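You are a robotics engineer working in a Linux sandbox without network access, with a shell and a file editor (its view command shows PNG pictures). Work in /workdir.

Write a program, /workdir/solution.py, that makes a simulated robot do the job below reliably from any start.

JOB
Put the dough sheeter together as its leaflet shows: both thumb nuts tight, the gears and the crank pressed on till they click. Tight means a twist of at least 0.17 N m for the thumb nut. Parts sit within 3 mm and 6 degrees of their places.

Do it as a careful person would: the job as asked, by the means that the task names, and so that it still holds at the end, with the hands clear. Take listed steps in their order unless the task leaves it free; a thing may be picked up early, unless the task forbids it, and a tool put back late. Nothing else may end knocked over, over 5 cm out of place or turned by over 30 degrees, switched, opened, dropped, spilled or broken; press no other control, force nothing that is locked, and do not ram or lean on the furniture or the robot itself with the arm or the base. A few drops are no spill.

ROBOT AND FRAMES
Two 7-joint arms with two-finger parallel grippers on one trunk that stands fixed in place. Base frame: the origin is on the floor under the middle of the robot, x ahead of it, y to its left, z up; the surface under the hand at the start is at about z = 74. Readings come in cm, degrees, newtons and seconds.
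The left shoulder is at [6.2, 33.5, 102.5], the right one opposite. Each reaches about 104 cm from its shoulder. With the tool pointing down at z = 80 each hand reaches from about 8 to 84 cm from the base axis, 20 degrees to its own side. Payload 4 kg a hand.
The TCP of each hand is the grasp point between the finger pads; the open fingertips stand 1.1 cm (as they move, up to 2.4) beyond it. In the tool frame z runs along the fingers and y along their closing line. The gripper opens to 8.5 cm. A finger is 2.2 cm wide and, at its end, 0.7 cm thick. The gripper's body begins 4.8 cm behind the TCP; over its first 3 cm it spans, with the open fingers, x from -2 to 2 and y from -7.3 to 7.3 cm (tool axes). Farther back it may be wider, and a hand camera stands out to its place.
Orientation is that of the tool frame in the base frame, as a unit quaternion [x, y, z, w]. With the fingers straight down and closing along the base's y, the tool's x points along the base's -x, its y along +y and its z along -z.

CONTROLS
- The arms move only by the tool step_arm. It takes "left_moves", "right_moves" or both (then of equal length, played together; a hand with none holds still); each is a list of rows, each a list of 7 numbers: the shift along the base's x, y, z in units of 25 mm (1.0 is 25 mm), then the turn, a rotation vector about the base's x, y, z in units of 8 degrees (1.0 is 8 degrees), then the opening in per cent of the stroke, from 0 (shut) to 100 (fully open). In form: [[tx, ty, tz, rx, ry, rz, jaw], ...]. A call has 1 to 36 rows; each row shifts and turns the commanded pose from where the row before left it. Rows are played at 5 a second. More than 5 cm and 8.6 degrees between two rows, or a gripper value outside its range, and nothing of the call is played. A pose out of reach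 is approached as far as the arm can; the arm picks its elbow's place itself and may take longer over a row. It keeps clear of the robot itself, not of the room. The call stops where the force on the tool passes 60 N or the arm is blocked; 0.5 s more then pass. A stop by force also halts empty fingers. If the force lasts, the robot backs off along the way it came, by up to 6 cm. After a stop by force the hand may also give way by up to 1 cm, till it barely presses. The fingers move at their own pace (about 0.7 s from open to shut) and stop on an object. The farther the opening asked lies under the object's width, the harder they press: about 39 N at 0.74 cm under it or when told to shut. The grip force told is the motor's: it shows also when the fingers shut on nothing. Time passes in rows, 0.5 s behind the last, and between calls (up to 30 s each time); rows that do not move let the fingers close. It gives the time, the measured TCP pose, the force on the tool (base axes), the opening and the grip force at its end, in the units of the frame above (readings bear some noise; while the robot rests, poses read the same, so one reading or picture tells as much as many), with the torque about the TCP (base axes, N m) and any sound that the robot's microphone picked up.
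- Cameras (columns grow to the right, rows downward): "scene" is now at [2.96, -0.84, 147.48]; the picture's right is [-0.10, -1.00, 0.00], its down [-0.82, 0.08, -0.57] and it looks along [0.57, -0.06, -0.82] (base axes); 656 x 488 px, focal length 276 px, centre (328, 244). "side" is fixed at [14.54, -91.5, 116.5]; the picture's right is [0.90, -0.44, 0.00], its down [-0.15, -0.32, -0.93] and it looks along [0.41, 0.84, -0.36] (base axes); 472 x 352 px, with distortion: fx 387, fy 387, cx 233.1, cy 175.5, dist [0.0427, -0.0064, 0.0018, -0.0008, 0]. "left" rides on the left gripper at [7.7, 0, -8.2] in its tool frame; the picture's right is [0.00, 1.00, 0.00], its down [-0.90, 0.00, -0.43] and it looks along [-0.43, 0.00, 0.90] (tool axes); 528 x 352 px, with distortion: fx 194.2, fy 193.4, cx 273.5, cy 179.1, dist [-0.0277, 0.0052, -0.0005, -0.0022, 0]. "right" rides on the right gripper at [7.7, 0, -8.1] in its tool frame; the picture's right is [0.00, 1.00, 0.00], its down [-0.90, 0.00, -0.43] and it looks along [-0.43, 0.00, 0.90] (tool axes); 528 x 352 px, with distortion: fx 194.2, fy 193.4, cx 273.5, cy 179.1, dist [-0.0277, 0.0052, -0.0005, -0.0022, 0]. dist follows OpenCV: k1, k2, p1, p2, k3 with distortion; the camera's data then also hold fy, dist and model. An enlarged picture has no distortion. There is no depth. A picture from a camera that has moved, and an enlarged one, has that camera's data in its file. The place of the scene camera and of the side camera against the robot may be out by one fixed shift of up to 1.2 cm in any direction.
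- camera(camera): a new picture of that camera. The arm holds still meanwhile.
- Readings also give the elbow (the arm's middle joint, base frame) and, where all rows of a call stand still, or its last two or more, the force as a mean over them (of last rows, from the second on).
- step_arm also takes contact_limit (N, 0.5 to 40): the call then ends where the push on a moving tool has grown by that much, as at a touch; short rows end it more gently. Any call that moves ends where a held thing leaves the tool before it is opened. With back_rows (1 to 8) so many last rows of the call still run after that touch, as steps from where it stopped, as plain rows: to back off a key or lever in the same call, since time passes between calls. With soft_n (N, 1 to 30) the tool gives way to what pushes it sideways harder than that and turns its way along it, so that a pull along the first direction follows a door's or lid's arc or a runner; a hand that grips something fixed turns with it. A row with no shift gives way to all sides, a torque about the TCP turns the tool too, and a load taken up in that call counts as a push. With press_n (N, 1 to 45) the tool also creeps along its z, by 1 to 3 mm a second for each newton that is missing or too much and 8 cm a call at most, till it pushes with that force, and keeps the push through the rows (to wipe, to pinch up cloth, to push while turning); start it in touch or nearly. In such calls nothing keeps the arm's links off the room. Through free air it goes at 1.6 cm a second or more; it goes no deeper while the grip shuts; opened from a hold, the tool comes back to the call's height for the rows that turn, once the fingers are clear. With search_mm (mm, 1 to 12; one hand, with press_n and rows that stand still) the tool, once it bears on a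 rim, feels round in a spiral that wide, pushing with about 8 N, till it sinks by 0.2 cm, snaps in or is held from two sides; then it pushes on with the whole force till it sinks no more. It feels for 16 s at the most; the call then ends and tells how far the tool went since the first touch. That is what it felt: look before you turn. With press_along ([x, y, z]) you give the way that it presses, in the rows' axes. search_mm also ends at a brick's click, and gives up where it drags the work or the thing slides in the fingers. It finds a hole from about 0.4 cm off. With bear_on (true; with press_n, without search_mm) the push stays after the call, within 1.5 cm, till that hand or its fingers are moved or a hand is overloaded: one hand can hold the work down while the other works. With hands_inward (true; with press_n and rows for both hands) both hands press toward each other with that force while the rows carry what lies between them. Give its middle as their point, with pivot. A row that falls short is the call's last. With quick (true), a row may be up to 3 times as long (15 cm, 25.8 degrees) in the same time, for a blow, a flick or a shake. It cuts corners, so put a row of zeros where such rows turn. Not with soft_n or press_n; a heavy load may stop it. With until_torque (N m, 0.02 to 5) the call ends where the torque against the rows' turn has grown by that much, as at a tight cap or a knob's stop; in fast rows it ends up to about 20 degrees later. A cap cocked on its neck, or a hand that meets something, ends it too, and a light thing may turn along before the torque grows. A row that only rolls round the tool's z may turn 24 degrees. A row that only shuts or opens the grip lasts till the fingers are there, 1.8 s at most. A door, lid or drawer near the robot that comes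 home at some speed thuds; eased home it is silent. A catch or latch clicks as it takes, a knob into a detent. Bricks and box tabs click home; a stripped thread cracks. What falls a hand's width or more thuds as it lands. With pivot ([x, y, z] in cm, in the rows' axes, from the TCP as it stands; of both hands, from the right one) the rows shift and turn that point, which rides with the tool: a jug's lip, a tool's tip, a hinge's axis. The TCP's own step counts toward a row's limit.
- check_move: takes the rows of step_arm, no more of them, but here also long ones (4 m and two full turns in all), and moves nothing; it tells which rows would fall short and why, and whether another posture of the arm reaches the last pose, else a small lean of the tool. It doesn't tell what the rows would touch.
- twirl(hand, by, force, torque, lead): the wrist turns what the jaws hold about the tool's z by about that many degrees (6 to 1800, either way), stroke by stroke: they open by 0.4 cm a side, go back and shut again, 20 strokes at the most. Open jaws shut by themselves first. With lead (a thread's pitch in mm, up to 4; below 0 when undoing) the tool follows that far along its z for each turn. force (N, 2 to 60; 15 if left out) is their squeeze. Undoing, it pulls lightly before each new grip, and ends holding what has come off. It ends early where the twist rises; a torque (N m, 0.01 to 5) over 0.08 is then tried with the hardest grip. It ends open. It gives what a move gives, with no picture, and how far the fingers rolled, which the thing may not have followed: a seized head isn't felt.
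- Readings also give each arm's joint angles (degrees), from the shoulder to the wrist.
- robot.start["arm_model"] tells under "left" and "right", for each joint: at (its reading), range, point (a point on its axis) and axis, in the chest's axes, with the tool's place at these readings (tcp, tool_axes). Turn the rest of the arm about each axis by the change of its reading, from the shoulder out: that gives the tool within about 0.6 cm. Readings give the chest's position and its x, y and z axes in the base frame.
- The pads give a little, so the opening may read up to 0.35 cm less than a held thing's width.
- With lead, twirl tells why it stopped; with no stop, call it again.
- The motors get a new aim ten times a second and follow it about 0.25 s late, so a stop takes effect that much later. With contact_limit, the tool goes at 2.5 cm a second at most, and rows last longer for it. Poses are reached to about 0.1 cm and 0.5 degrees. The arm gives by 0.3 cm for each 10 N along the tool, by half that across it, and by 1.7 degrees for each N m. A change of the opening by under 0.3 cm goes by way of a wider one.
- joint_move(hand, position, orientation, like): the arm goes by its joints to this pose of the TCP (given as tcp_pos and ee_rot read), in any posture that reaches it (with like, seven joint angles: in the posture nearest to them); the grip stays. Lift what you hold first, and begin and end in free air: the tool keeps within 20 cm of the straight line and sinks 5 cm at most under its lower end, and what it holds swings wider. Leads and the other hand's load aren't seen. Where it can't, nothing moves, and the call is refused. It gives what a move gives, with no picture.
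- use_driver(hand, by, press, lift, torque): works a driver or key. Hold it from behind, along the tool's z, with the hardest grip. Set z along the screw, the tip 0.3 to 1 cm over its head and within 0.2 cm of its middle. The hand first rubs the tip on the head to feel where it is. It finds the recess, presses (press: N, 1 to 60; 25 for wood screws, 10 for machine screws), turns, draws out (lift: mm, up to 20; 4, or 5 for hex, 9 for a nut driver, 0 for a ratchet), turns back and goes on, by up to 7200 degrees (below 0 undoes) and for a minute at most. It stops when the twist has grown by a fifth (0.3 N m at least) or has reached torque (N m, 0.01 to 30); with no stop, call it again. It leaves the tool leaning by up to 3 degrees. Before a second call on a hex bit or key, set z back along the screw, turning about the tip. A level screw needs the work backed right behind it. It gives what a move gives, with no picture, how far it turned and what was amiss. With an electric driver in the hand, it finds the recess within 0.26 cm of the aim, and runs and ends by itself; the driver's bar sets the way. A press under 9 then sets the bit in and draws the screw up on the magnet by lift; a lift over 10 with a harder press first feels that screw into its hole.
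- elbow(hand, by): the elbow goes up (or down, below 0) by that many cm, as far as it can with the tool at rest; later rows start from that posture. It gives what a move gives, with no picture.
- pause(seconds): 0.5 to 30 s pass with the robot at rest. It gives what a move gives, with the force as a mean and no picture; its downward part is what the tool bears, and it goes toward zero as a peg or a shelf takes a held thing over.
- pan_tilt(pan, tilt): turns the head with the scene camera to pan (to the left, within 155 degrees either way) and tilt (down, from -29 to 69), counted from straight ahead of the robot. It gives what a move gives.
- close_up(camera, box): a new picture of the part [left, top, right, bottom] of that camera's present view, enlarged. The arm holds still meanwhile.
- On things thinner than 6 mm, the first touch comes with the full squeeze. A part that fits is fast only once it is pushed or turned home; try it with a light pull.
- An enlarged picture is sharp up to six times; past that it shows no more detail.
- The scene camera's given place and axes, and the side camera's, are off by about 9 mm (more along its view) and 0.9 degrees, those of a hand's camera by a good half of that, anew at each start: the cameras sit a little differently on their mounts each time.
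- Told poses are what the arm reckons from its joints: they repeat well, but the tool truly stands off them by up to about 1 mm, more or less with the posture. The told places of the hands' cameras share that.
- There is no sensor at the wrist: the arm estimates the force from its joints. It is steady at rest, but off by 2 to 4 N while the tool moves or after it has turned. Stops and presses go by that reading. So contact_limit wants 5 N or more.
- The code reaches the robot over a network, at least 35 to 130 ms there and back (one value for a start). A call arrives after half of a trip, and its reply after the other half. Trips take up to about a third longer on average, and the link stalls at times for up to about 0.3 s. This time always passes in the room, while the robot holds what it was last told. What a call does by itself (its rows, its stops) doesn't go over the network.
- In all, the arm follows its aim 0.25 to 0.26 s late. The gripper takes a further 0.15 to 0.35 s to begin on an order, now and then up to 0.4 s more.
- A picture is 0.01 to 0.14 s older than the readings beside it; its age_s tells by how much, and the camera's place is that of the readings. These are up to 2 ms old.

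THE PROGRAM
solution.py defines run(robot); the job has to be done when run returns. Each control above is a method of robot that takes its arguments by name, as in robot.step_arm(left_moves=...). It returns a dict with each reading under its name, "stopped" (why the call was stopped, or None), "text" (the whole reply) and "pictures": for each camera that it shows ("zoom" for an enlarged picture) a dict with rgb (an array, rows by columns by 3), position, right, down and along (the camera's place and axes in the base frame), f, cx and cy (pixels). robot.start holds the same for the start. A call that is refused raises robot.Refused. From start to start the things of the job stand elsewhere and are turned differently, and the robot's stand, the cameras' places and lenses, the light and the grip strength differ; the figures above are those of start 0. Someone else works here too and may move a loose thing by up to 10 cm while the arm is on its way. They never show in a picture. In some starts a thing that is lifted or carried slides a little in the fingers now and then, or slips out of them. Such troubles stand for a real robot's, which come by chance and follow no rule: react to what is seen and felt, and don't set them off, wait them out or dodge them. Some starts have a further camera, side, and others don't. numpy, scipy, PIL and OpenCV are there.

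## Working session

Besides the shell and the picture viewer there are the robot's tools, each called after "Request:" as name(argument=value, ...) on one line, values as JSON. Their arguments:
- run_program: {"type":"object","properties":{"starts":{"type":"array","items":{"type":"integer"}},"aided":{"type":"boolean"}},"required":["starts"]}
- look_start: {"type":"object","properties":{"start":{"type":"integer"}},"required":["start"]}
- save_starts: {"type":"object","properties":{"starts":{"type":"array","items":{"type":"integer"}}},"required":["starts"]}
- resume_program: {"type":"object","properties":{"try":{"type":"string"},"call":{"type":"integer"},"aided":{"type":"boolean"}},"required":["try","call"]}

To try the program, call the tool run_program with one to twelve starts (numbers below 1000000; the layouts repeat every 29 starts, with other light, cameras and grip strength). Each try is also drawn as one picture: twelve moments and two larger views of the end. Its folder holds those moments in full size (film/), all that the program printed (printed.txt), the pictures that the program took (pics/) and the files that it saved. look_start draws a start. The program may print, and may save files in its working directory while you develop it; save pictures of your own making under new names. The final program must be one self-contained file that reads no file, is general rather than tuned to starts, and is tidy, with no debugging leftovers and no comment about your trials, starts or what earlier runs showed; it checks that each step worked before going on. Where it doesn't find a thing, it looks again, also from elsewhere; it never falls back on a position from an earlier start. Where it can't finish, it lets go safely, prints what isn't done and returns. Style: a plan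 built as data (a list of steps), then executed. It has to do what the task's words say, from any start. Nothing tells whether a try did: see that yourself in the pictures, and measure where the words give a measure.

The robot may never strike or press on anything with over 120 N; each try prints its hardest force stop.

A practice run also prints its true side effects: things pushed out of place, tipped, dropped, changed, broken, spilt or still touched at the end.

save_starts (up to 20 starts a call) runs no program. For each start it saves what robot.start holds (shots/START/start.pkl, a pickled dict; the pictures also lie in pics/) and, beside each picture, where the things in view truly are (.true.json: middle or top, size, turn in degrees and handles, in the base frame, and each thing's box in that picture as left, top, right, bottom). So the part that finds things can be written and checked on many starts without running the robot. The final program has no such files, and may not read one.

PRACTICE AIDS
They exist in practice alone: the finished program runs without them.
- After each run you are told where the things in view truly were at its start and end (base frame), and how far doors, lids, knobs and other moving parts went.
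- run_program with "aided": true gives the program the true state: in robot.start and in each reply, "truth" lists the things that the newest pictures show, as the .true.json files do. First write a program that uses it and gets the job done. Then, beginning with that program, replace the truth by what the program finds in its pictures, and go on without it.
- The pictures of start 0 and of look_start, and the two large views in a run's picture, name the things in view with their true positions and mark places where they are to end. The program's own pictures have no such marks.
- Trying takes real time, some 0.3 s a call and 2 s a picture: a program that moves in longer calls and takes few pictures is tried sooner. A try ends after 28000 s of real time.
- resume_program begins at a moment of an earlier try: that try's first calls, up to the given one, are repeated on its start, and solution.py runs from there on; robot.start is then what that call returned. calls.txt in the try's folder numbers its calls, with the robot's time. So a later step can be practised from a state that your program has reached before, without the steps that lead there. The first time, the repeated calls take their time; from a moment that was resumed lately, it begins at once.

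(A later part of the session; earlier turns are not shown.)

Request:
run_program(starts=[0,1,2,3,4,5,6,7,8,9,10,11], aided=true)

```text
start 0: the program ran to its end; ended at 20 s after 18 calls; force stops 0; side effects: none; picture: runs/015_start0/film.png
truly, at the start (base frame, cm): sheeter frame middle [54.0, -8.3, 82.9], turned -2.0 degrees; roller scraper middle [42.0, 37.3, 75.8], turned 27.0 degrees; steel roller middle [52.5, 15.5, 76.5], turned -90.0 degrees; blue roller middle [51.3, 22.5, 76.5], turned -90.0 degrees; bearing block middle [31.3, -13.9, 75.8], turned -113.0 degrees; bearing cap middle [33.7, 0.0, 76.4], turned -170.0 degrees; feed shelf middle [47.8, -30.8, 75.0], turned -10.0 degrees; bearing block middle [37.9, -19.3, 75.8], turned 143.0 degrees; bearing cap middle [29.2, 0.3, 76.2], turned 1.0 degrees; feed shelf middle [37.8, -42.8, 75.0], turned -7.0 degrees; tie bar middle [38.1, 27.7, 75.1], turned -3.0 degrees; gear guard middle [74.3, -42.7, 80.2], turned -133.0 degrees; thumb nut middle [44.3, -21.6, 74.9], turned 162.0 degrees; thumb nut middle [32.6, -28.0, 74.9], turned 17.0 degrees; brass gear middle [61.6, -22.6, 76.5], turned -180.0 degrees; black gear middle [61.6, -27.4, 76.5], turned -180.0 degrees
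truly, at the end (base frame, cm): sheeter frame middle [54.0, -8.3, 82.9], turned -2.0 degrees; roller scraper middle [42.0, 37.3, 75.8], turned 27.0 degrees; steel roller middle [52.5, 15.5, 76.5], turned -90.0 degrees; blue roller middle [51.3, 22.5, 76.5], turned -90.0 degrees; bearing block middle [31.3, -13.9, 75.8], turned -113.0 degrees; bearing cap middle [33.7, 0.0, 76.4], turned -170.0 degrees; feed shelf middle [47.8, -30.8, 75.0], turned -10.0 degrees; bearing block middle [37.9, -19.3, 75.8], turned 143.0 degrees; bearing cap middle [29.2, 0.3, 76.2], turned 1.0 degrees; feed shelf middle [37.8, -42.8, 75.0], turned -7.0 degrees; tie bar middle [38.1, 27.7, 75.1], turned -3.0 degrees; gear guard middle [74.3, -42.7, 80.2], turned -133.0 degrees; thumb nut middle [44.3, -21.6, 74.9], turned 162.0 degrees; thumb nut middle [32.6, -28.0, 74.9], turned 17.0 degrees; brass gear middle [61.6, -22.6, 76.5], turned -180.0 degrees; black gear middle [61.6, -27.4, 76.5], turned -180.0 degrees
jmove left [-0.03  0.02  0.03] [-48.599   7.893   0.     97.252   0.     74.859 -41.403] [-43.9, 7.8, 5.7, 97.3, -1.0, 75.0, -40.1] None 12.2 dt 8.4
jmove right [ 0.   -0.03  0.03] [-48.609   7.887   0.     97.247  -0.002  74.866 -41.398] [-47.3, 8.0, 1.6, 97.0, -0.3, 75.1, -41.0] None 18.5 dt 6.2
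1797995137.652359 1797995165.9348397

start 1: the program ran to its end; ended at 25 s after 18 calls; force stops 0; side effects: none; picture: runs/015_start1/film.png
truly, at the start (base frame, cm): sheeter frame middle [65.7, 2.3, 82.9], turned -78.0 degrees; roller scraper middle [68.7, 39.2, 75.8], turned -166.0 degrees; steel roller middle [62.5, 20.5, 76.5], turned -90.0 degrees; blue roller middle [61.3, 27.5, 76.5], turned -90.0 degrees; bearing block middle [48.8, -6.3, 75.8], turned -9.0 degrees; bearing cap middle [43.8, 18.2, 76.3], turned 167.0 degrees; feed shelf middle [50.0, -21.7, 75.0], turned -45.0 degrees; bearing block middle [63.6, -18.5, 75.8], turned 139.0 degrees; bearing cap middle [46.8, 8.5, 76.7], turned -90.0 degrees; feed shelf middle [53.4, -36.1, 75.0], turned -5.0 degrees; tie bar middle [67.9, 32.9, 75.1], turned 0.0 degrees; gear guard middle [61.2, -33.9, 76.0], turned 138.0 degrees; thumb nut middle [42.5, -3.7, 74.9], turned -168.0 degrees; thumb nut middle [60.1, -45.7, 74.9], turned 106.0 degrees; brass gear middle [71.6, -17.6, 76.5], turned -180.0 degrees; black gear middle [71.6, -22.4, 76.5], turned -180.0 degrees
truly, at the end (base frame, cm): sheeter frame middle [65.7, 2.3, 82.9], turned -78.0 degrees; roller scraper middle [68.7, 39.2, 75.8], turned -166.0 degrees; steel roller middle [62.5, 20.5, 76.5], turned -90.0 degrees; blue roller middle [61.3, 27.5, 76.5], turned -90.0 degrees; bearing block middle [48.8, -6.3, 75.8], turned -9.0 degrees; bearing cap middle [43.8, 18.2, 76.3], turned 167.0 degrees; feed shelf middle [50.0, -21.7, 75.0], turned -45.0 degrees; bearing block middle [63.6, -18.5, 75.8], turned 139.0 degrees; bearing cap middle [46.8, 8.5, 76.7], turned -90.0 degrees; feed shelf middle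 [53.4, -36.1, 75.0], turned -5.0 degrees; tie bar middle [67.9, 32.9, 75.1], turned 0.0 degrees; gear guard middle [61.2, -33.9, 76.0], turned 138.0 degrees; thumb nut middle [42.5, -3.7, 74.9], turned -168.0 degrees; thumb nut middle [60.1, -45.7, 74.9], turned 106.0 degrees; brass gear middle [71.6, -17.6, 76.5], turned -180.0 degrees; black gear middle [71.6, -22.4, 76.5], turned -180.0 degrees
jmove left [ 0.03 -0.03  0.04] [-48.601   7.904   0.     97.227   0.007  74.857 -41.396] [-44.2, 7.8, 5.0, 97.3, -0.6, 75.0, -40.6] None 12.4 dt 9.3
jmove right [-0.02  0.01  0.01] [-48.581   7.85    0.     97.281   0.005  74.865 -41.422] [-50.8, 8.0, -2.5, 97.1, 0.3, 75.0, -41.6] None 22.6 dt 8.9
1797995129.0856166 1797995163.9294715

start 2: the program ran to its end; ended at 26 s after 18 calls; force stops 0; side effects: none; picture: runs/015_start2/film.png
truly, at the start (base frame, cm): sheeter frame middle [56.3, 11.4, 82.9], turned -81.0 degrees; roller scraper middle [42.2, 44.6, 75.8], turned 10.0 degrees; steel roller middle [57.6, 30.5, 76.5], turned -90.0 degrees; blue roller middle [56.3, 37.5, 76.5], turned -90.0 degrees; bearing block middle [39.1, 33.3, 75.8], turned -28.0 degrees; bearing cap middle [42.5, 20.7, 76.6], turned -171.0 degrees; feed shelf middle [53.2, -16.5, 75.0], turned 14.0 degrees; bearing block middle [42.7, 5.4, 75.8], turned -4.0 degrees; bearing cap middle [74.9, 14.6, 76.2], turned -7.0 degrees; feed shelf middle [50.5, -32.9, 75.0], turned 2.0 degrees; tie bar middle [66.0, 48.4, 75.1], turned 159.0 degrees; gear guard middle [76.0, -19.9, 80.2], turned 4.0 degrees; thumb nut middle [37.4, 28.0, 74.9], turned -81.0 degrees; thumb nut middle [51.6, -8.0, 74.9], turned 150.0 degrees; brass gear middle [66.6, -7.6, 76.5], turned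 180.0 degrees; black gear middle [66.6, -12.4, 76.5], turned 180.0 degrees
truly, at the end (base frame, cm): sheeter frame middle [56.3, 11.4, 82.9], turned -81.0 degrees; roller scraper middle [42.2, 44.6, 75.8], turned 10.0 degrees; steel roller middle [57.6, 30.5, 76.5], turned -90.0 degrees; blue roller middle [56.3, 37.5, 76.5], turned -90.0 degrees; bearing block middle [39.1, 33.3, 75.8], turned -28.0 degrees; bearing cap middle [42.5, 20.7, 76.6], turned -171.0 degrees; feed shelf middle [53.2, -16.5, 75.0], turned 14.0 degrees; bearing block middle [42.7, 5.4, 75.8], turned -4.0 degrees; bearing cap middle [74.9, 14.6, 76.2], turned -7.0 degrees; feed shelf middle [50.5, -32.9, 75.0], turned 2.0 degrees; tie bar middle [66.0, 48.4, 75.1], turned 159.0 degrees; gear guard middle [76.0, -19.9, 80.2], turned 4.0 degrees; thumb nut middle [37.4, 28.0, 74.9], turned -81.0 degrees; thumb nut middle [51.6, -8.0, 74.9], turned 150.0 degrees; brass gear middle [66.6, -7.6, 76.5], turned 180.0 degrees; black gear middle [66.6, -12.4, 76.5], turned 180.0 degrees
jmove left [ 0.01 -0.02  0.01] [-48.591   7.881   0.     97.238   0.002  74.875 -41.4  ] [-43.4, 7.7, 6.1, 97.4, -1.0, 74.9, -40.3] None 12.5 dt 8.5
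jmove right [0.01 0.04 0.05] [-48.578   7.886   0.     97.231   0.006  74.879 -41.417] [-46.4, 8.0, 2.4, 97.1, -0.3, 75.2, -40.9] None 22.4 dt 9.1
1797995134.493973 1797995168.1694937

start 3: the program ran to its end; ended at 25 s after 18 calls; force stops 0; side effects: none; picture: runs/015_start3/film.png
truly, at the start (base frame, cm): sheeter frame middle [51.8, 13.3, 82.9], turned -98.0 degrees; roller scraper middle [48.4, 52.2, 75.8], turned 0.0 degrees; steel roller middle [47.5, 30.5, 76.5], turned -90.0 degrees; blue roller middle [46.3, 37.5, 76.5], turned -90.0 degrees; bearing block middle [34.0, 3.4, 75.8], turned -20.0 degrees; bearing cap middle [25.1, 18.1, 76.3], turned 86.0 degrees; feed shelf middle [38.4, -21.1, 75.0], turned 166.0 degrees; bearing block middle [26.2, -21.1, 75.8], turned 59.0 degrees; bearing cap middle [29.5, 33.2, 76.2], turned -60.0 degrees; feed shelf middle [35.0, -33.5, 75.0], turned -9.0 degrees; tie bar middle [38.4, 44.5, 75.1], turned -173.0 degrees; gear guard middle [45.0, -6.4, 80.2], turned 81.0 degrees; thumb nut middle [28.7, 1.6, 74.9], turned 57.0 degrees; thumb nut middle [53.6, -3.6, 74.9], turned 50.0 degrees; brass gear middle [56.6, -7.6, 76.5], turned -180.0 degrees; black gear middle [56.6, -12.4, 76.5], turned -180.0 degrees
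truly, at the end (base frame, cm): sheeter frame middle [51.8, 13.3, 82.9], turned -98.0 degrees; roller scraper middle [48.4, 52.2, 75.8], turned 0.0 degrees; steel roller middle [47.5, 30.5, 76.5], turned -90.0 degrees; blue roller middle [46.3, 37.5, 76.5], turned -90.0 degrees; bearing block middle [34.0, 3.4, 75.8], turned -20.0 degrees; bearing cap middle [25.1, 18.1, 76.3], turned 86.0 degrees; feed shelf middle [38.4, -21.1, 75.0], turned 166.0 degrees; bearing block middle [26.2, -21.1, 75.8], turned 59.0 degrees; bearing cap middle [29.5, 33.2, 76.2], turned -60.0 degrees; feed shelf middle [35.0, -33.5, 75.0], turned -9.0 degrees; tie bar middle [38.4, 44.5, 75.1], turned -173.0 degrees; gear guard middle [45.0, -6.4, 80.2], turned 81.0 degrees; thumb nut middle [28.7, 1.6, 74.9], turned 57.0 degrees; thumb nut middle [53.6, -3.6, 74.9], turned 50.0 degrees; brass gear middle [56.6, -7.6, 76.5], turned -180.0 degrees; black gear middle [56.6, -12.4, 76.5], turned -180.0 degrees
jmove left [ 0.   -0.01  0.04] [-48.557   7.907   0.     97.199  -0.003  74.892 -41.441] [-45.2, 7.9, 4.0, 97.1, -0.6, 75.2, -40.6] None 12.5 dt 8.4
jmove right [-0.01  0.   -0.02] [-48.534   7.902   0.     97.213   0.002  74.872 -41.464] [-45.1, 7.9, 4.0, 97.3, -0.5, 75.0, -40.7] None 22.5 dt 8.7
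1797995184.3016763 1797995212.9128969

start 4: the program ran to its end; ended at 21 s after 18 calls; force stops 0; side effects: none; picture: runs/015_start4/film.png
truly, at the start (base frame, cm): sheeter frame middle [57.0, 1.3, 82.9], turned -96.0 degrees; roller scraper middle [42.7, 41.8, 75.8], turned -163.0 degrees; steel roller middle [52.6, 20.5, 76.5], turned -90.0 degrees; blue roller middle [51.3, 27.5, 76.5], turned -90.0 degrees; bearing block middle [33.0, 19.0, 75.8], turned 106.0 degrees; bearing cap middle [30.7, 27.1, 76.2], turned 10.0 degrees; feed shelf middle [42.2, -26.5, 75.0], turned 0.0 degrees; bearing block middle [42.4, -12.4, 75.8], turned -14.0 degrees; bearing cap middle [42.9, -2.9, 76.2], turned 0.0 degrees; feed shelf middle [41.0, -40.4, 75.0], turned -87.0 degrees; tie bar middle [49.7, 34.5, 75.1], turned 6.0 degrees; gear guard middle [73.6, -30.3, 80.2], turned 148.0 degrees; thumb nut middle [32.9, -15.7, 74.9], turned 102.0 degrees; thumb nut middle [42.9, -19.4, 74.9], turned 66.0 degrees; brass gear middle [61.6, -17.6, 76.5], turned 180.0 degrees; black gear middle [61.6, -22.4, 76.5], turned 180.0 degrees
truly, at the end (base frame, cm): sheeter frame middle [57.0, 1.3, 82.9], turned -96.0 degrees; roller scraper middle [42.7, 41.8, 75.8], turned -163.0 degrees; steel roller middle [52.6, 20.5, 76.5], turned -90.0 degrees; blue roller middle [51.3, 27.5, 76.5], turned -90.0 degrees; bearing block middle [33.0, 19.0, 75.8], turned 106.0 degrees; bearing cap middle [30.7, 27.1, 76.2], turned 10.0 degrees; feed shelf middle [42.2, -26.5, 75.0], turned 0.0 degrees; bearing block middle [42.4, -12.4, 75.8], turned -14.0 degrees; bearing cap middle [42.9, -2.9, 76.2], turned 0.0 degrees; feed shelf middle [41.0,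 -40.4, 75.0], turned -87.0 degrees; tie bar middle [49.7, 34.5, 75.1], turned 6.0 degrees; gear guard middle [73.6, -30.3, 80.2], turned 148.0 degrees; thumb nut middle [32.9, -15.7, 74.9], turned 102.0 degrees; thumb nut middle [42.9, -19.4, 74.9], turned 66.0 degrees; brass gear middle [61.6, -17.6, 76.5], turned 180.0 degrees; black gear middle [61.6, -22.4, 76.5], turned 180.0 degrees
jmove left [0.   0.02 0.  ] [-48.627   7.89    0.     97.237   0.003  74.877 -41.372] [-44.9, 7.8, 4.2, 97.4, -0.5, 74.8, -41.0] None 12.1 dt 7.8
jmove right [-0.02  0.   -0.02] [-48.596   7.878   0.     97.232  -0.001  74.885 -41.402] [-47.1, 7.9, 1.9, 97.2, -0.3, 75.0, -41.0] None 18.6 dt 5.4
1797995091.4317636 1797995117.8348994

start 5: the program ran to its end; ended at 25 s after 18 calls; force stops 0; side effects: none; picture: runs/015_start5/film.png
truly, at the start (base frame, cm): sheeter frame middle [53.4, 13.0, 82.9], turned -88.0 degrees; roller scraper middle [48.5, 54.4, 75.8], turned -111.0 degrees; steel roller middle [57.5, 30.5, 76.5], turned -90.0 degrees; blue roller middle [56.3, 37.5, 76.5], turned -90.0 degrees; bearing block middle [37.1, 33.4, 75.8], turned 103.0 degrees; bearing cap middle [37.5, -6.7, 76.2], turned 89.0 degrees; feed shelf middle [56.5, -10.6, 75.0], turned -111.0 degrees; bearing block middle [41.7, 35.6, 75.8], turned 179.0 degrees; bearing cap middle [37.9, 0.5, 76.2], turned 90.0 degrees; feed shelf middle [48.0, -30.8, 75.0], turned 8.0 degrees; tie bar middle [65.7, 45.2, 75.1], turned 15.0 degrees; gear guard middle [44.8, -13.8, 80.2], turned 58.0 degrees; thumb nut middle [45.5, -6.6, 74.9], turned 119.0 degrees; thumb nut middle [35.3, 5.6, 74.9], turned -97.0 degrees; brass gear middle [66.6, -7.6, 76.5], turned -180.0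 degrees; black gear middle [66.6, -12.4, 76.5], turned -180.0 degrees
truly, at the end (base frame, cm): sheeter frame middle [53.4, 13.0, 82.9], turned -88.0 degrees; roller scraper middle [48.5, 54.4, 75.8], turned -111.0 degrees; steel roller middle [57.5, 30.5, 76.5], turned -90.0 degrees; blue roller middle [56.3, 37.5, 76.5], turned -90.0 degrees; bearing block middle [37.1, 33.4, 75.8], turned 103.0 degrees; bearing cap middle [37.5, -6.7, 76.2], turned 89.0 degrees; feed shelf middle [56.5, -10.6, 75.0], turned -111.0 degrees; bearing block middle [41.7, 35.6, 75.8], turned 179.0 degrees; bearing cap middle [37.9, 0.5, 76.2], turned 90.0 degrees; feed shelf middle [48.0, -30.8, 75.0], turned 8.0 degrees; tie bar middle [65.7, 45.2, 75.1], turned 15.0 degrees; gear guard middle [44.8, -13.8, 80.2], turned 58.0 degrees; thumb nut middle [45.5, -6.6, 74.9], turned 119.0 degrees; thumb nut middle [35.3, 5.6, 74.9], turned -97.0 degrees; brass gear middle [66.6, -7.6, 76.5], turned -180.0 degrees; black gear middle [66.6, -12.4, 76.5], turned -180.0 degrees
jmove left [-0.02  0.03  0.01] [-48.537   7.879   0.     97.239   0.004  74.873 -41.465] [-45.5, 7.9, 3.5, 97.2, -0.4, 75.0, -40.7] None 12.5 dt 8.2
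jmove right [0.02 0.03 0.04] [-48.572   7.92    0.     97.194   0.     74.876 -41.434] [-47.7, 8.0, 1.0, 97.0, -0.1, 75.2, -41.1] None 22.6 dt 7.8
1797995091.446263 1797995120.612213

start 6: the program ran to its end; ended at 26 s after 18 calls; force stops 0; side effects: none; picture: runs/015_start6/film.png
truly, at the start (base frame, cm): sheeter frame middle [58.1, 18.4, 82.9], turned -94.0 degrees; roller scraper middle [48.0, 56.0, 75.8], turned 0.0 degrees; steel roller middle [57.6, 35.5, 76.5], turned -90.0 degrees; blue roller middle [56.3, 42.5, 76.5], turned -90.0 degrees; bearing block middle [39.0, 33.7, 75.8], turned 95.0 degrees; bearing cap middle [38.6, 42.9, 76.2], turned -103.0 degrees; feed shelf middle [43.4, -7.2, 75.0], turned 176.0 degrees; bearing block middle [44.0, 14.7, 75.8], turned -91.0 degrees; bearing cap middle [35.0, 20.8, 76.2], turned 169.0 degrees; feed shelf middle [49.2, -19.7, 75.0], turned -1.0 degrees; tie bar middle [59.6, 50.7, 75.1], turned -9.0 degrees; gear guard middle [70.1, -25.2, 80.2], turned -94.0 degrees; thumb nut middle [36.1, 1.8, 74.9], turned 149.0 degrees; thumb nut middle [36.3, 9.3, 74.9], turned -135.0 degrees; brass gear middle [66.6, -2.6, 76.5], turned 180.0 degrees; black gear middle [66.6, -7.4, 76.5], turned 180.0 degrees
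truly, at the end (base frame, cm): sheeter frame middle [58.1, 18.4, 82.9], turned -94.0 degrees; roller scraper middle [48.0, 56.0, 75.8], turned 0.0 degrees; steel roller middle [57.6, 35.5, 76.5], turned -90.0 degrees; blue roller middle [56.3, 42.5, 76.5], turned -90.0 degrees; bearing block middle [39.0, 33.7, 75.8], turned 95.0 degrees; bearing cap middle [38.6, 42.9, 76.2], turned -103.0 degrees; feed shelf middle [43.4, -7.2, 75.0], turned 176.0 degrees; bearing block middle [44.0, 14.7, 75.8], turned -91.0 degrees; bearing cap middle [35.0, 20.8, 76.2], turned 169.0 degrees; feed shelf middle [49.2, -19.7, 75.0], turned -1.0 degrees; tie bar middle [59.6, 50.7, 75.1], turned -9.0 degrees; gear guard middle [70.1, -25.2, 80.2], turned -94.0 degrees; thumb nut middle [36.1, 1.8, 74.9], turned 149.0 degrees; thumb nut middle [36.3, 9.3, 74.9], turned -135.0 degrees; brass gear middle [66.6, -2.6, 76.5], turned 180.0 degrees; black gear middle [66.6, -7.4, 76.5], turned 180.0 degrees
jmove left [0.01 0.01 0.01] [-48.57    7.893   0.     97.225  -0.005  74.879 -41.418] [-46.8, 7.9, 2.2, 97.2, -0.5, 75.0, -40.9] None 13.2 dt 8.8
jmove right [-0.02 -0.01  0.04] [-48.576   7.882   0.     97.228   0.001  74.888 -41.425] [-44.9, 7.7, 4.4, 97.4, -0.7, 74.9, -40.6] None 23.4 dt 9.0
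1797995138.536734 1797995172.6780055

start 7: the program ran to its end; ended at 25 s after 18 calls; force stops 0; side effects: none; picture: runs/015_start7/film.png
truly, at the start (base frame, cm): sheeter frame middle [52.2, 7.1, 82.9], turned -96.0 degrees; roller scraper middle [32.1, 39.0, 75.8], turned 98.0 degrees; steel roller middle [52.5, 25.5, 76.5], turned -90.0 degrees; blue roller middle [51.3, 32.5, 76.5], turned -90.0 degrees; bearing block middle [65.4, 11.5, 75.8], turned 31.0 degrees; bearing cap middle [30.3, 14.8, 76.2], turned 41.0 degrees; feed shelf middle [51.2, -17.8, 75.0], turned -98.0 degrees; bearing block middle [33.1, -8.9, 75.8], turned -84.0 degrees; bearing cap middle [31.6, -20.6, 76.2], turned 179.0 degrees; feed shelf middle [43.5, -32.6, 75.0], turned 4.0 degrees; tie bar middle [59.7, 41.4, 75.1], turned 165.0 degrees; gear guard middle [38.5, -40.0, 80.2], turned 81.0 degrees; thumb nut middle [36.7, -16.4, 74.9], turned -156.0 degrees; thumb nut middle [72.3, -14.1, 74.9], turned -6.0 degrees; brass gear middle [61.6, -12.6, 76.5], turned -180.0 degrees; black gear middle [61.6, -17.4, 76.5], turned -180.0 degrees
truly, at the end (base frame, cm): sheeter frame middle [52.2, 7.1, 82.9], turned -96.0 degrees; roller scraper middle [32.1, 39.0, 75.8], turned 98.0 degrees; steel roller middle [52.5, 25.5, 76.5], turned -90.0 degrees; blue roller middle [51.3, 32.5, 76.5], turned -90.0 degrees; bearing block middle [65.4, 11.5, 75.8], turned 31.0 degrees; bearing cap middle [30.3, 14.8, 76.2], turned 41.0 degrees; feed shelf middle [51.2, -17.8, 75.0], turned -98.0 degrees; bearing block middle [33.1, -8.9, 75.8], turned -84.0 degrees; bearing cap middle [31.6, -20.6, 76.2], turned 179.0 degrees; feed shelf middle [43.5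, -32.6, 75.0], turned 4.0 degrees; tie bar middle [59.7, 41.4, 75.1], turned 165.0 degrees; gear guard middle [38.5, -40.0, 80.2], turned 81.0 degrees; thumb nut middle [36.7, -16.4, 74.9], turned -156.0 degrees; thumb nut middle [72.3, -14.1, 74.9], turned -6.0 degrees; brass gear middle [61.6, -12.6, 76.5], turned -180.0 degrees; black gear middle [61.6, -17.4, 76.5], turned -180.0 degrees
jmove left [-0.02  0.04 -0.01] [-48.561   7.88    0.     97.231  -0.001  74.883 -41.429] [-43.7, 7.8, 5.6, 97.4, -0.7, 74.9, -40.4] None 12.3 dt 9.8
jmove right [-0.01  0.01 -0.02] [-48.568   7.885   0.     97.232   0.002  74.87  -41.438] [-48.0, 7.7, 0.6, 97.5, 0.0, 74.6, -41.3] None 22.4 dt 9.4
1797995173.1171696 1797995206.0203745

start 8: the program ran to its end; ended at 21 s after 18 calls; force stops 0; side effects: none; picture: runs/015_start8/film.png
truly, at the start (base frame, cm): sheeter frame middle [45.5, -2.3, 82.9], turned -92.0 degrees; roller scraper middle [28.0, 30.7, 75.8], turned -70.0 degrees; steel roller middle [47.6, 15.5, 76.5], turned -90.0 degrees; blue roller middle [46.3, 22.5, 76.5], turned -90.0 degrees; bearing block middle [58.4, -7.0, 75.8], turned -10.0 degrees; bearing cap middle [27.1, -11.2, 76.2], turned 70.0 degrees; feed shelf middle [33.5, -22.0, 75.0], turned -11.0 degrees; bearing block middle [25.4, -1.5, 75.8], turned 1.0 degrees; bearing cap middle [32.4, 12.3, 75.2], turned 149.0 degrees; feed shelf middle [35.4, -45.9, 75.0], turned -26.0 degrees; tie bar middle [43.5, 35.8, 75.1], turned 131.0 degrees; gear guard middle [59.9, -33.7, 80.7], turned -94.0 degrees; thumb nut middle [32.1, -1.7, 74.9], turned 0.0 degrees; thumb nut middle [49.1, -24.6, 74.9], turned -94.0 degrees; brass gear middle [56.6, -22.6, 76.5], turned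 180.0 degrees; black gear middle [56.6, -27.4, 76.5], turned 180.0 degrees
truly, at the end (base frame, cm): sheeter frame middle [45.5, -2.3, 82.9], turned -92.0 degrees; roller scraper middle [28.0, 30.7, 75.8], turned -70.0 degrees; steel roller middle [47.6, 15.5, 76.5], turned -90.0 degrees; blue roller middle [46.3, 22.5, 76.5], turned -90.0 degrees; bearing block middle [58.4, -7.0, 75.8], turned -10.0 degrees; bearing cap middle [27.1, -11.2, 76.2], turned 70.0 degrees; feed shelf middle [33.5, -22.0, 75.0], turned -11.0 degrees; bearing block middle [25.4, -1.5, 75.8], turned 1.0 degrees; bearing cap middle [32.4, 12.3, 75.2], turned 149.0 degrees; feed shelf middle [35.4, -45.9, 75.0], turned -26.0 degrees; tie bar middle [43.5, 35.8, 75.1], turned 131.0 degrees; gear guard middle [59.9, -33.7, 80.7], turned -94.0 degrees; thumb nut middle [32.1, -1.7, 74.9], turned 0.0 degrees; thumb nut middle [49.1, -24.6, 74.9], turned -94.0 degrees; brass gear middle [56.6, -22.6, 76.5], turned 180.0 degrees; black gear middle [56.6, -27.4, 76.5], turned 180.0 degrees
jmove left [0.04 0.   0.06] [-48.587   7.881   0.     97.283  -0.008  74.831 -41.411] [-44.7, 7.8, 4.6, 97.2, -0.8, 75.0, -40.3] None 12.4 dt 7.5
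jmove right [-0.04  0.01  0.04] [-48.6     7.906   0.     97.245  -0.005  74.84  -41.4  ] [-46.9, 7.9, 1.9, 97.2, -0.3, 75.0, -41.0] None 18.9 dt 4.6
1797995091.4524734 1797995114.826327

start 9: the program ran to its end; ended at 25 s after 18 calls; force stops 0; side effects: none; picture: runs/015_start9/film.png
truly, at the start (base frame, cm): sheeter frame middle [44.0, 2.8, 82.9], turned -99.0 degrees; roller scraper middle [47.1, 40.8, 75.8], turned -5.0 degrees; steel roller middle [47.5, 20.5, 76.5], turned -90.0 degrees; blue roller middle [46.3, 27.5, 76.5], turned -90.0 degrees; bearing block middle [28.5, -11.6, 75.8], turned -35.0 degrees; bearing cap middle [28.2, -3.7, 76.2], turned 15.0 degrees; feed shelf middle [42.4, -26.9, 75.0], turned -14.0 degrees; bearing block middle [25.6, -23.7, 75.8], turned 98.0 degrees; bearing cap middle [26.4, 6.3, 76.2], turned 25.0 degrees; feed shelf middle [34.9, -40.7, 75.0], turned 154.0 degrees; tie bar middle [37.4, 34.1, 75.1], turned -172.0 degrees; gear guard middle [58.3, -45.8, 80.2], turned -128.0 degrees; thumb nut middle [36.1, -14.3, 74.9], turned -25.0 degrees; thumb nut middle [45.2, -18.3, 74.9], turned -163.0 degrees; brass gear middle [56.6, -17.6, 76.5], turned -180.0 degrees; black gear middle [56.6, -22.4, 76.5], turned -180.0 degrees
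truly, at the end (base frame, cm): sheeter frame middle [44.0, 2.8, 82.9], turned -99.0 degrees; roller scraper middle [47.1, 40.8, 75.8], turned -5.0 degrees; steel roller middle [47.5, 20.5, 76.5], turned -90.0 degrees; blue roller middle [46.3, 27.5, 76.5], turned -90.0 degrees; bearing block middle [28.5, -11.6, 75.8], turned -35.0 degrees; bearing cap middle [28.2, -3.7, 76.2], turned 15.0 degrees; feed shelf middle [42.4, -26.9, 75.0], turned -14.0 degrees; bearing block middle [25.6, -23.7, 75.8], turned 98.0 degrees; bearing cap middle [26.4, 6.3, 76.2], turned 25.0 degrees; feed shelf middle [34.9, -40.7, 75.0], turned 154.0 degrees; tie bar middle [37.4, 34.1, 75.1], turned -172.0 degrees; gear guard middle [58.3, -45.8, 80.2], turned -128.0 degrees; thumb nut middle [36.1, -14.3, 74.9], turned -25.0 degrees; thumb nut middle [45.2, -18.3, 74.9], turned -163.0 degrees; brass gear middle [56.6, -17.6, 76.5], turned -180.0 degrees; black gear middle [56.6, -22.4, 76.5], turned -180.0 degrees
jmove left [ 0.02 -0.01  0.03] [-48.573   7.91    0.     97.232  -0.005  74.853 -41.428] [-45.6, 7.8, 3.5, 97.3, -0.6, 75.0, -40.7] None 12.1 dt 8.9
jmove right [0.05 0.03 0.04] [-48.579   7.89    0.     97.269   0.003  74.849 -41.414] [-49.8, 8.0, -1.6, 97.1, 0.4, 75.0, -42.0] None 22.1 dt 8.5
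1797995182.1526203 1797995211.7093778

start 10: the program ran to its end; ended at 25 s after 18 calls; force stops 0; side effects: none; picture: runs/015_start10/film.png
truly, at the start (base frame, cm): sheeter frame middle [69.5, 15.5, 82.9], turned 3.0 degrees; roller scraper middle [69.3, 55.8, 75.8], turned -138.0 degrees; steel roller middle [67.5, 30.5, 76.5], turned -90.0 degrees; blue roller middle [66.3, 37.5, 76.5], turned -90.0 degrees; bearing block middle [47.5, 28.8, 75.8], turned 16.0 degrees; bearing cap middle [48.1, 8.0, 76.2], turned 178.0 degrees; feed shelf middle [53.0, -19.1, 75.0], turned -2.0 degrees; bearing block middle [63.9, 1.8, 75.8], turned 27.0 degrees; bearing cap middle [56.0, -3.5, 76.2], turned -113.0 degrees; feed shelf middle [56.5, -32.7, 75.0], turned 173.0 degrees; tie bar middle [75.0, 43.2, 75.1], turned 175.0 degrees; gear guard middle [48.0, -9.7, 80.2], turned 151.0 degrees; thumb nut middle [81.0, -3.0, 74.9], turned 58.0 degrees; thumb nut middle [70.7, 1.7, 74.9], turned -1.0 degrees; brass gear middle [76.6, -7.6, 76.5], turned -180.0 degrees; black gear middle [76.6, -12.4, 76.5], turned -180.0 degrees
truly, at the end (base frame, cm): sheeter frame middle [69.5, 15.5, 82.9], turned 3.0 degrees; roller scraper middle [69.3, 55.8, 75.8], turned -138.0 degrees; steel roller middle [67.5, 30.5, 76.5], turned -90.0 degrees; blue roller middle [66.3, 37.5, 76.5], turned -90.0 degrees; bearing block middle [47.5, 28.8, 75.8], turned 16.0 degrees; bearing cap middle [48.1, 8.0, 76.2], turned 178.0 degrees; feed shelf middle [53.0, -19.1, 75.0], turned -2.0 degrees; bearing block middle [63.9, 1.8, 75.8], turned 27.0 degrees; bearing cap middle [56.0, -3.5, 76.2], turned -113.0 degrees; feed shelf middle [56.5, -32.7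, 75.0], turned 173.0 degrees; tie bar middle [75.0, 43.2, 75.1], turned 175.0 degrees; gear guard middle [48.0, -9.7, 80.2], turned 151.0 degrees; thumb nut middle [81.0, -3.0, 74.9], turned 58.0 degrees; thumb nut middle [70.7, 1.7, 74.9], turned -1.0 degrees; brass gear middle [76.6, -7.6, 76.5], turned -180.0 degrees; black gear middle [76.6, -12.4, 76.5], turned -180.0 degrees
jmove left [0.   0.01 0.03] [-48.608   7.889   0.     97.248   0.     74.851 -41.397] [-45.6, 7.9, 3.5, 97.1, -0.4, 75.1, -41.0] None 12.7 dt 8.1
jmove right [-0.02  0.03  0.03] [-48.597   7.882   0.     97.266  -0.     74.86  -41.41 ] [-46.7, 7.8, 2.1, 97.3, -0.2, 74.8, -41.0] None 22.8 dt 8.3
1797995184.7135446 1797995212.771686

start 11: the program ran to its end; ended at 24 s after 18 calls; force stops 0; side effects: none; picture: runs/015_start11/film.png
truly, at the start (base frame, cm): sheeter frame middle [57.5, 7.0, 82.9], turned -88.0 degrees; roller scraper middle [34.6, 23.7, 75.8], turned -94.0 degrees; steel roller middle [57.5, 25.5, 76.5], turned -90.0 degrees; blue roller middle [56.3, 32.5, 76.5], turned -90.0 degrees; bearing block middle [33.8, 7.4, 75.8], turned 114.0 degrees; bearing cap middle [72.1, 12.8, 76.2], turned 13.0 degrees; feed shelf middle [53.5, -16.8, 75.0], turned 124.0 degrees; bearing block middle [45.3, 2.8, 75.8], turned 168.0 degrees; bearing cap middle [41.8, 13.5, 76.7], turned -90.0 degrees; feed shelf middle [43.5, -35.0, 75.0], turned 0.0 degrees; tie bar middle [43.5, 50.3, 75.1], turned 77.0 degrees; gear guard middle [77.3, -21.7, 80.2], turned 30.0 degrees; thumb nut middle [40.0, -25.8, 74.9], turned 167.0 degrees; thumb nut middle [40.2, 1.4, 74.9], turned 84.0 degrees; brass gear middle [66.6, -12.6, 76.5], turned -180.0 degrees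; black gear middle [66.6, -17.4, 76.5], turned -180.0 degrees
truly, at the end (base frame, cm): sheeter frame middle [57.5, 7.0, 82.9], turned -88.0 degrees; roller scraper middle [34.6, 23.7, 75.8], turned -94.0 degrees; steel roller middle [57.5, 25.5, 76.5], turned -90.0 degrees; blue roller middle [56.3, 32.5, 76.5], turned -90.0 degrees; bearing block middle [33.8, 7.4, 75.8], turned 114.0 degrees; bearing cap middle [72.1, 12.8, 76.2], turned 13.0 degrees; feed shelf middle [53.5, -16.8, 75.0], turned 124.0 degrees; bearing block middle [45.3, 2.8, 75.8], turned 168.0 degrees; bearing cap middle [41.8, 13.5, 76.7], turned -90.0 degrees; feed shelf middle [43.5, -35.0, 75.0], turned 0.0 degrees; tie bar middle [43.5, 50.3, 75.1], turned 77.0 degrees; gear guard middle [77.3, -21.7, 80.2], turned 30.0 degrees; thumb nut middle [40.0, -25.8, 74.9], turned 167.0 degrees; thumb nut middle [40.2, 1.4, 74.9], turned 84.0 degrees; brass gear middle [66.6, -12.6, 76.5], turned -180.0 degrees; black gear middle [66.6, -17.4, 76.5], turned -180.0 degrees
jmove left [ 0.01  0.02 -0.04] [-48.544   7.908   0.     97.199   0.     74.894 -41.456] [-43.7, 7.9, 5.6, 97.4, -0.6, 74.9, -40.7] None 12.3 dt 6.7
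jmove right [ 0.   -0.01 -0.01] [-48.571   7.892   0.     97.22   -0.003  74.883 -41.44 ] [-50.4, 8.0, -2.1, 97.2, 0.3, 74.8, -41.7] None 22.1 dt 8.2
1797995091.440715 1797995118.546884
```

```bash
cd /workdir; for d in $(ls -d runs/* | tail -12); do echo $d $(tail -1 $d/printed.txt); done; df -h . | tail -1; du -sh runs
```

```text
runs/015_start0 1797995137.652359 1797995165.9348397
runs/015_start1 1797995129.0856166 1797995163.9294715
runs/015_start10 1797995184.7135446 1797995212.771686
runs/015_start11 1797995091.440715 1797995118.546884
runs/015_start2 1797995134.493973 1797995168.1694937
runs/015_start3 1797995184.3016763 1797995212.9128969
runs/015_start4 1797995091.4317636 1797995117.8348994
runs/015_start5 1797995091.446263 1797995120.612213
runs/015_start6 1797995138.536734 1797995172.6780055
runs/015_start7 1797995173.1171696 1797995206.0203745
runs/015_start8 1797995091.4524734 1797995114.826327
runs/015_start9 1797995182.1526203 1797995211.7093778
/dev/vda        252G  2.3G   79G   3% /
648M	runs
```

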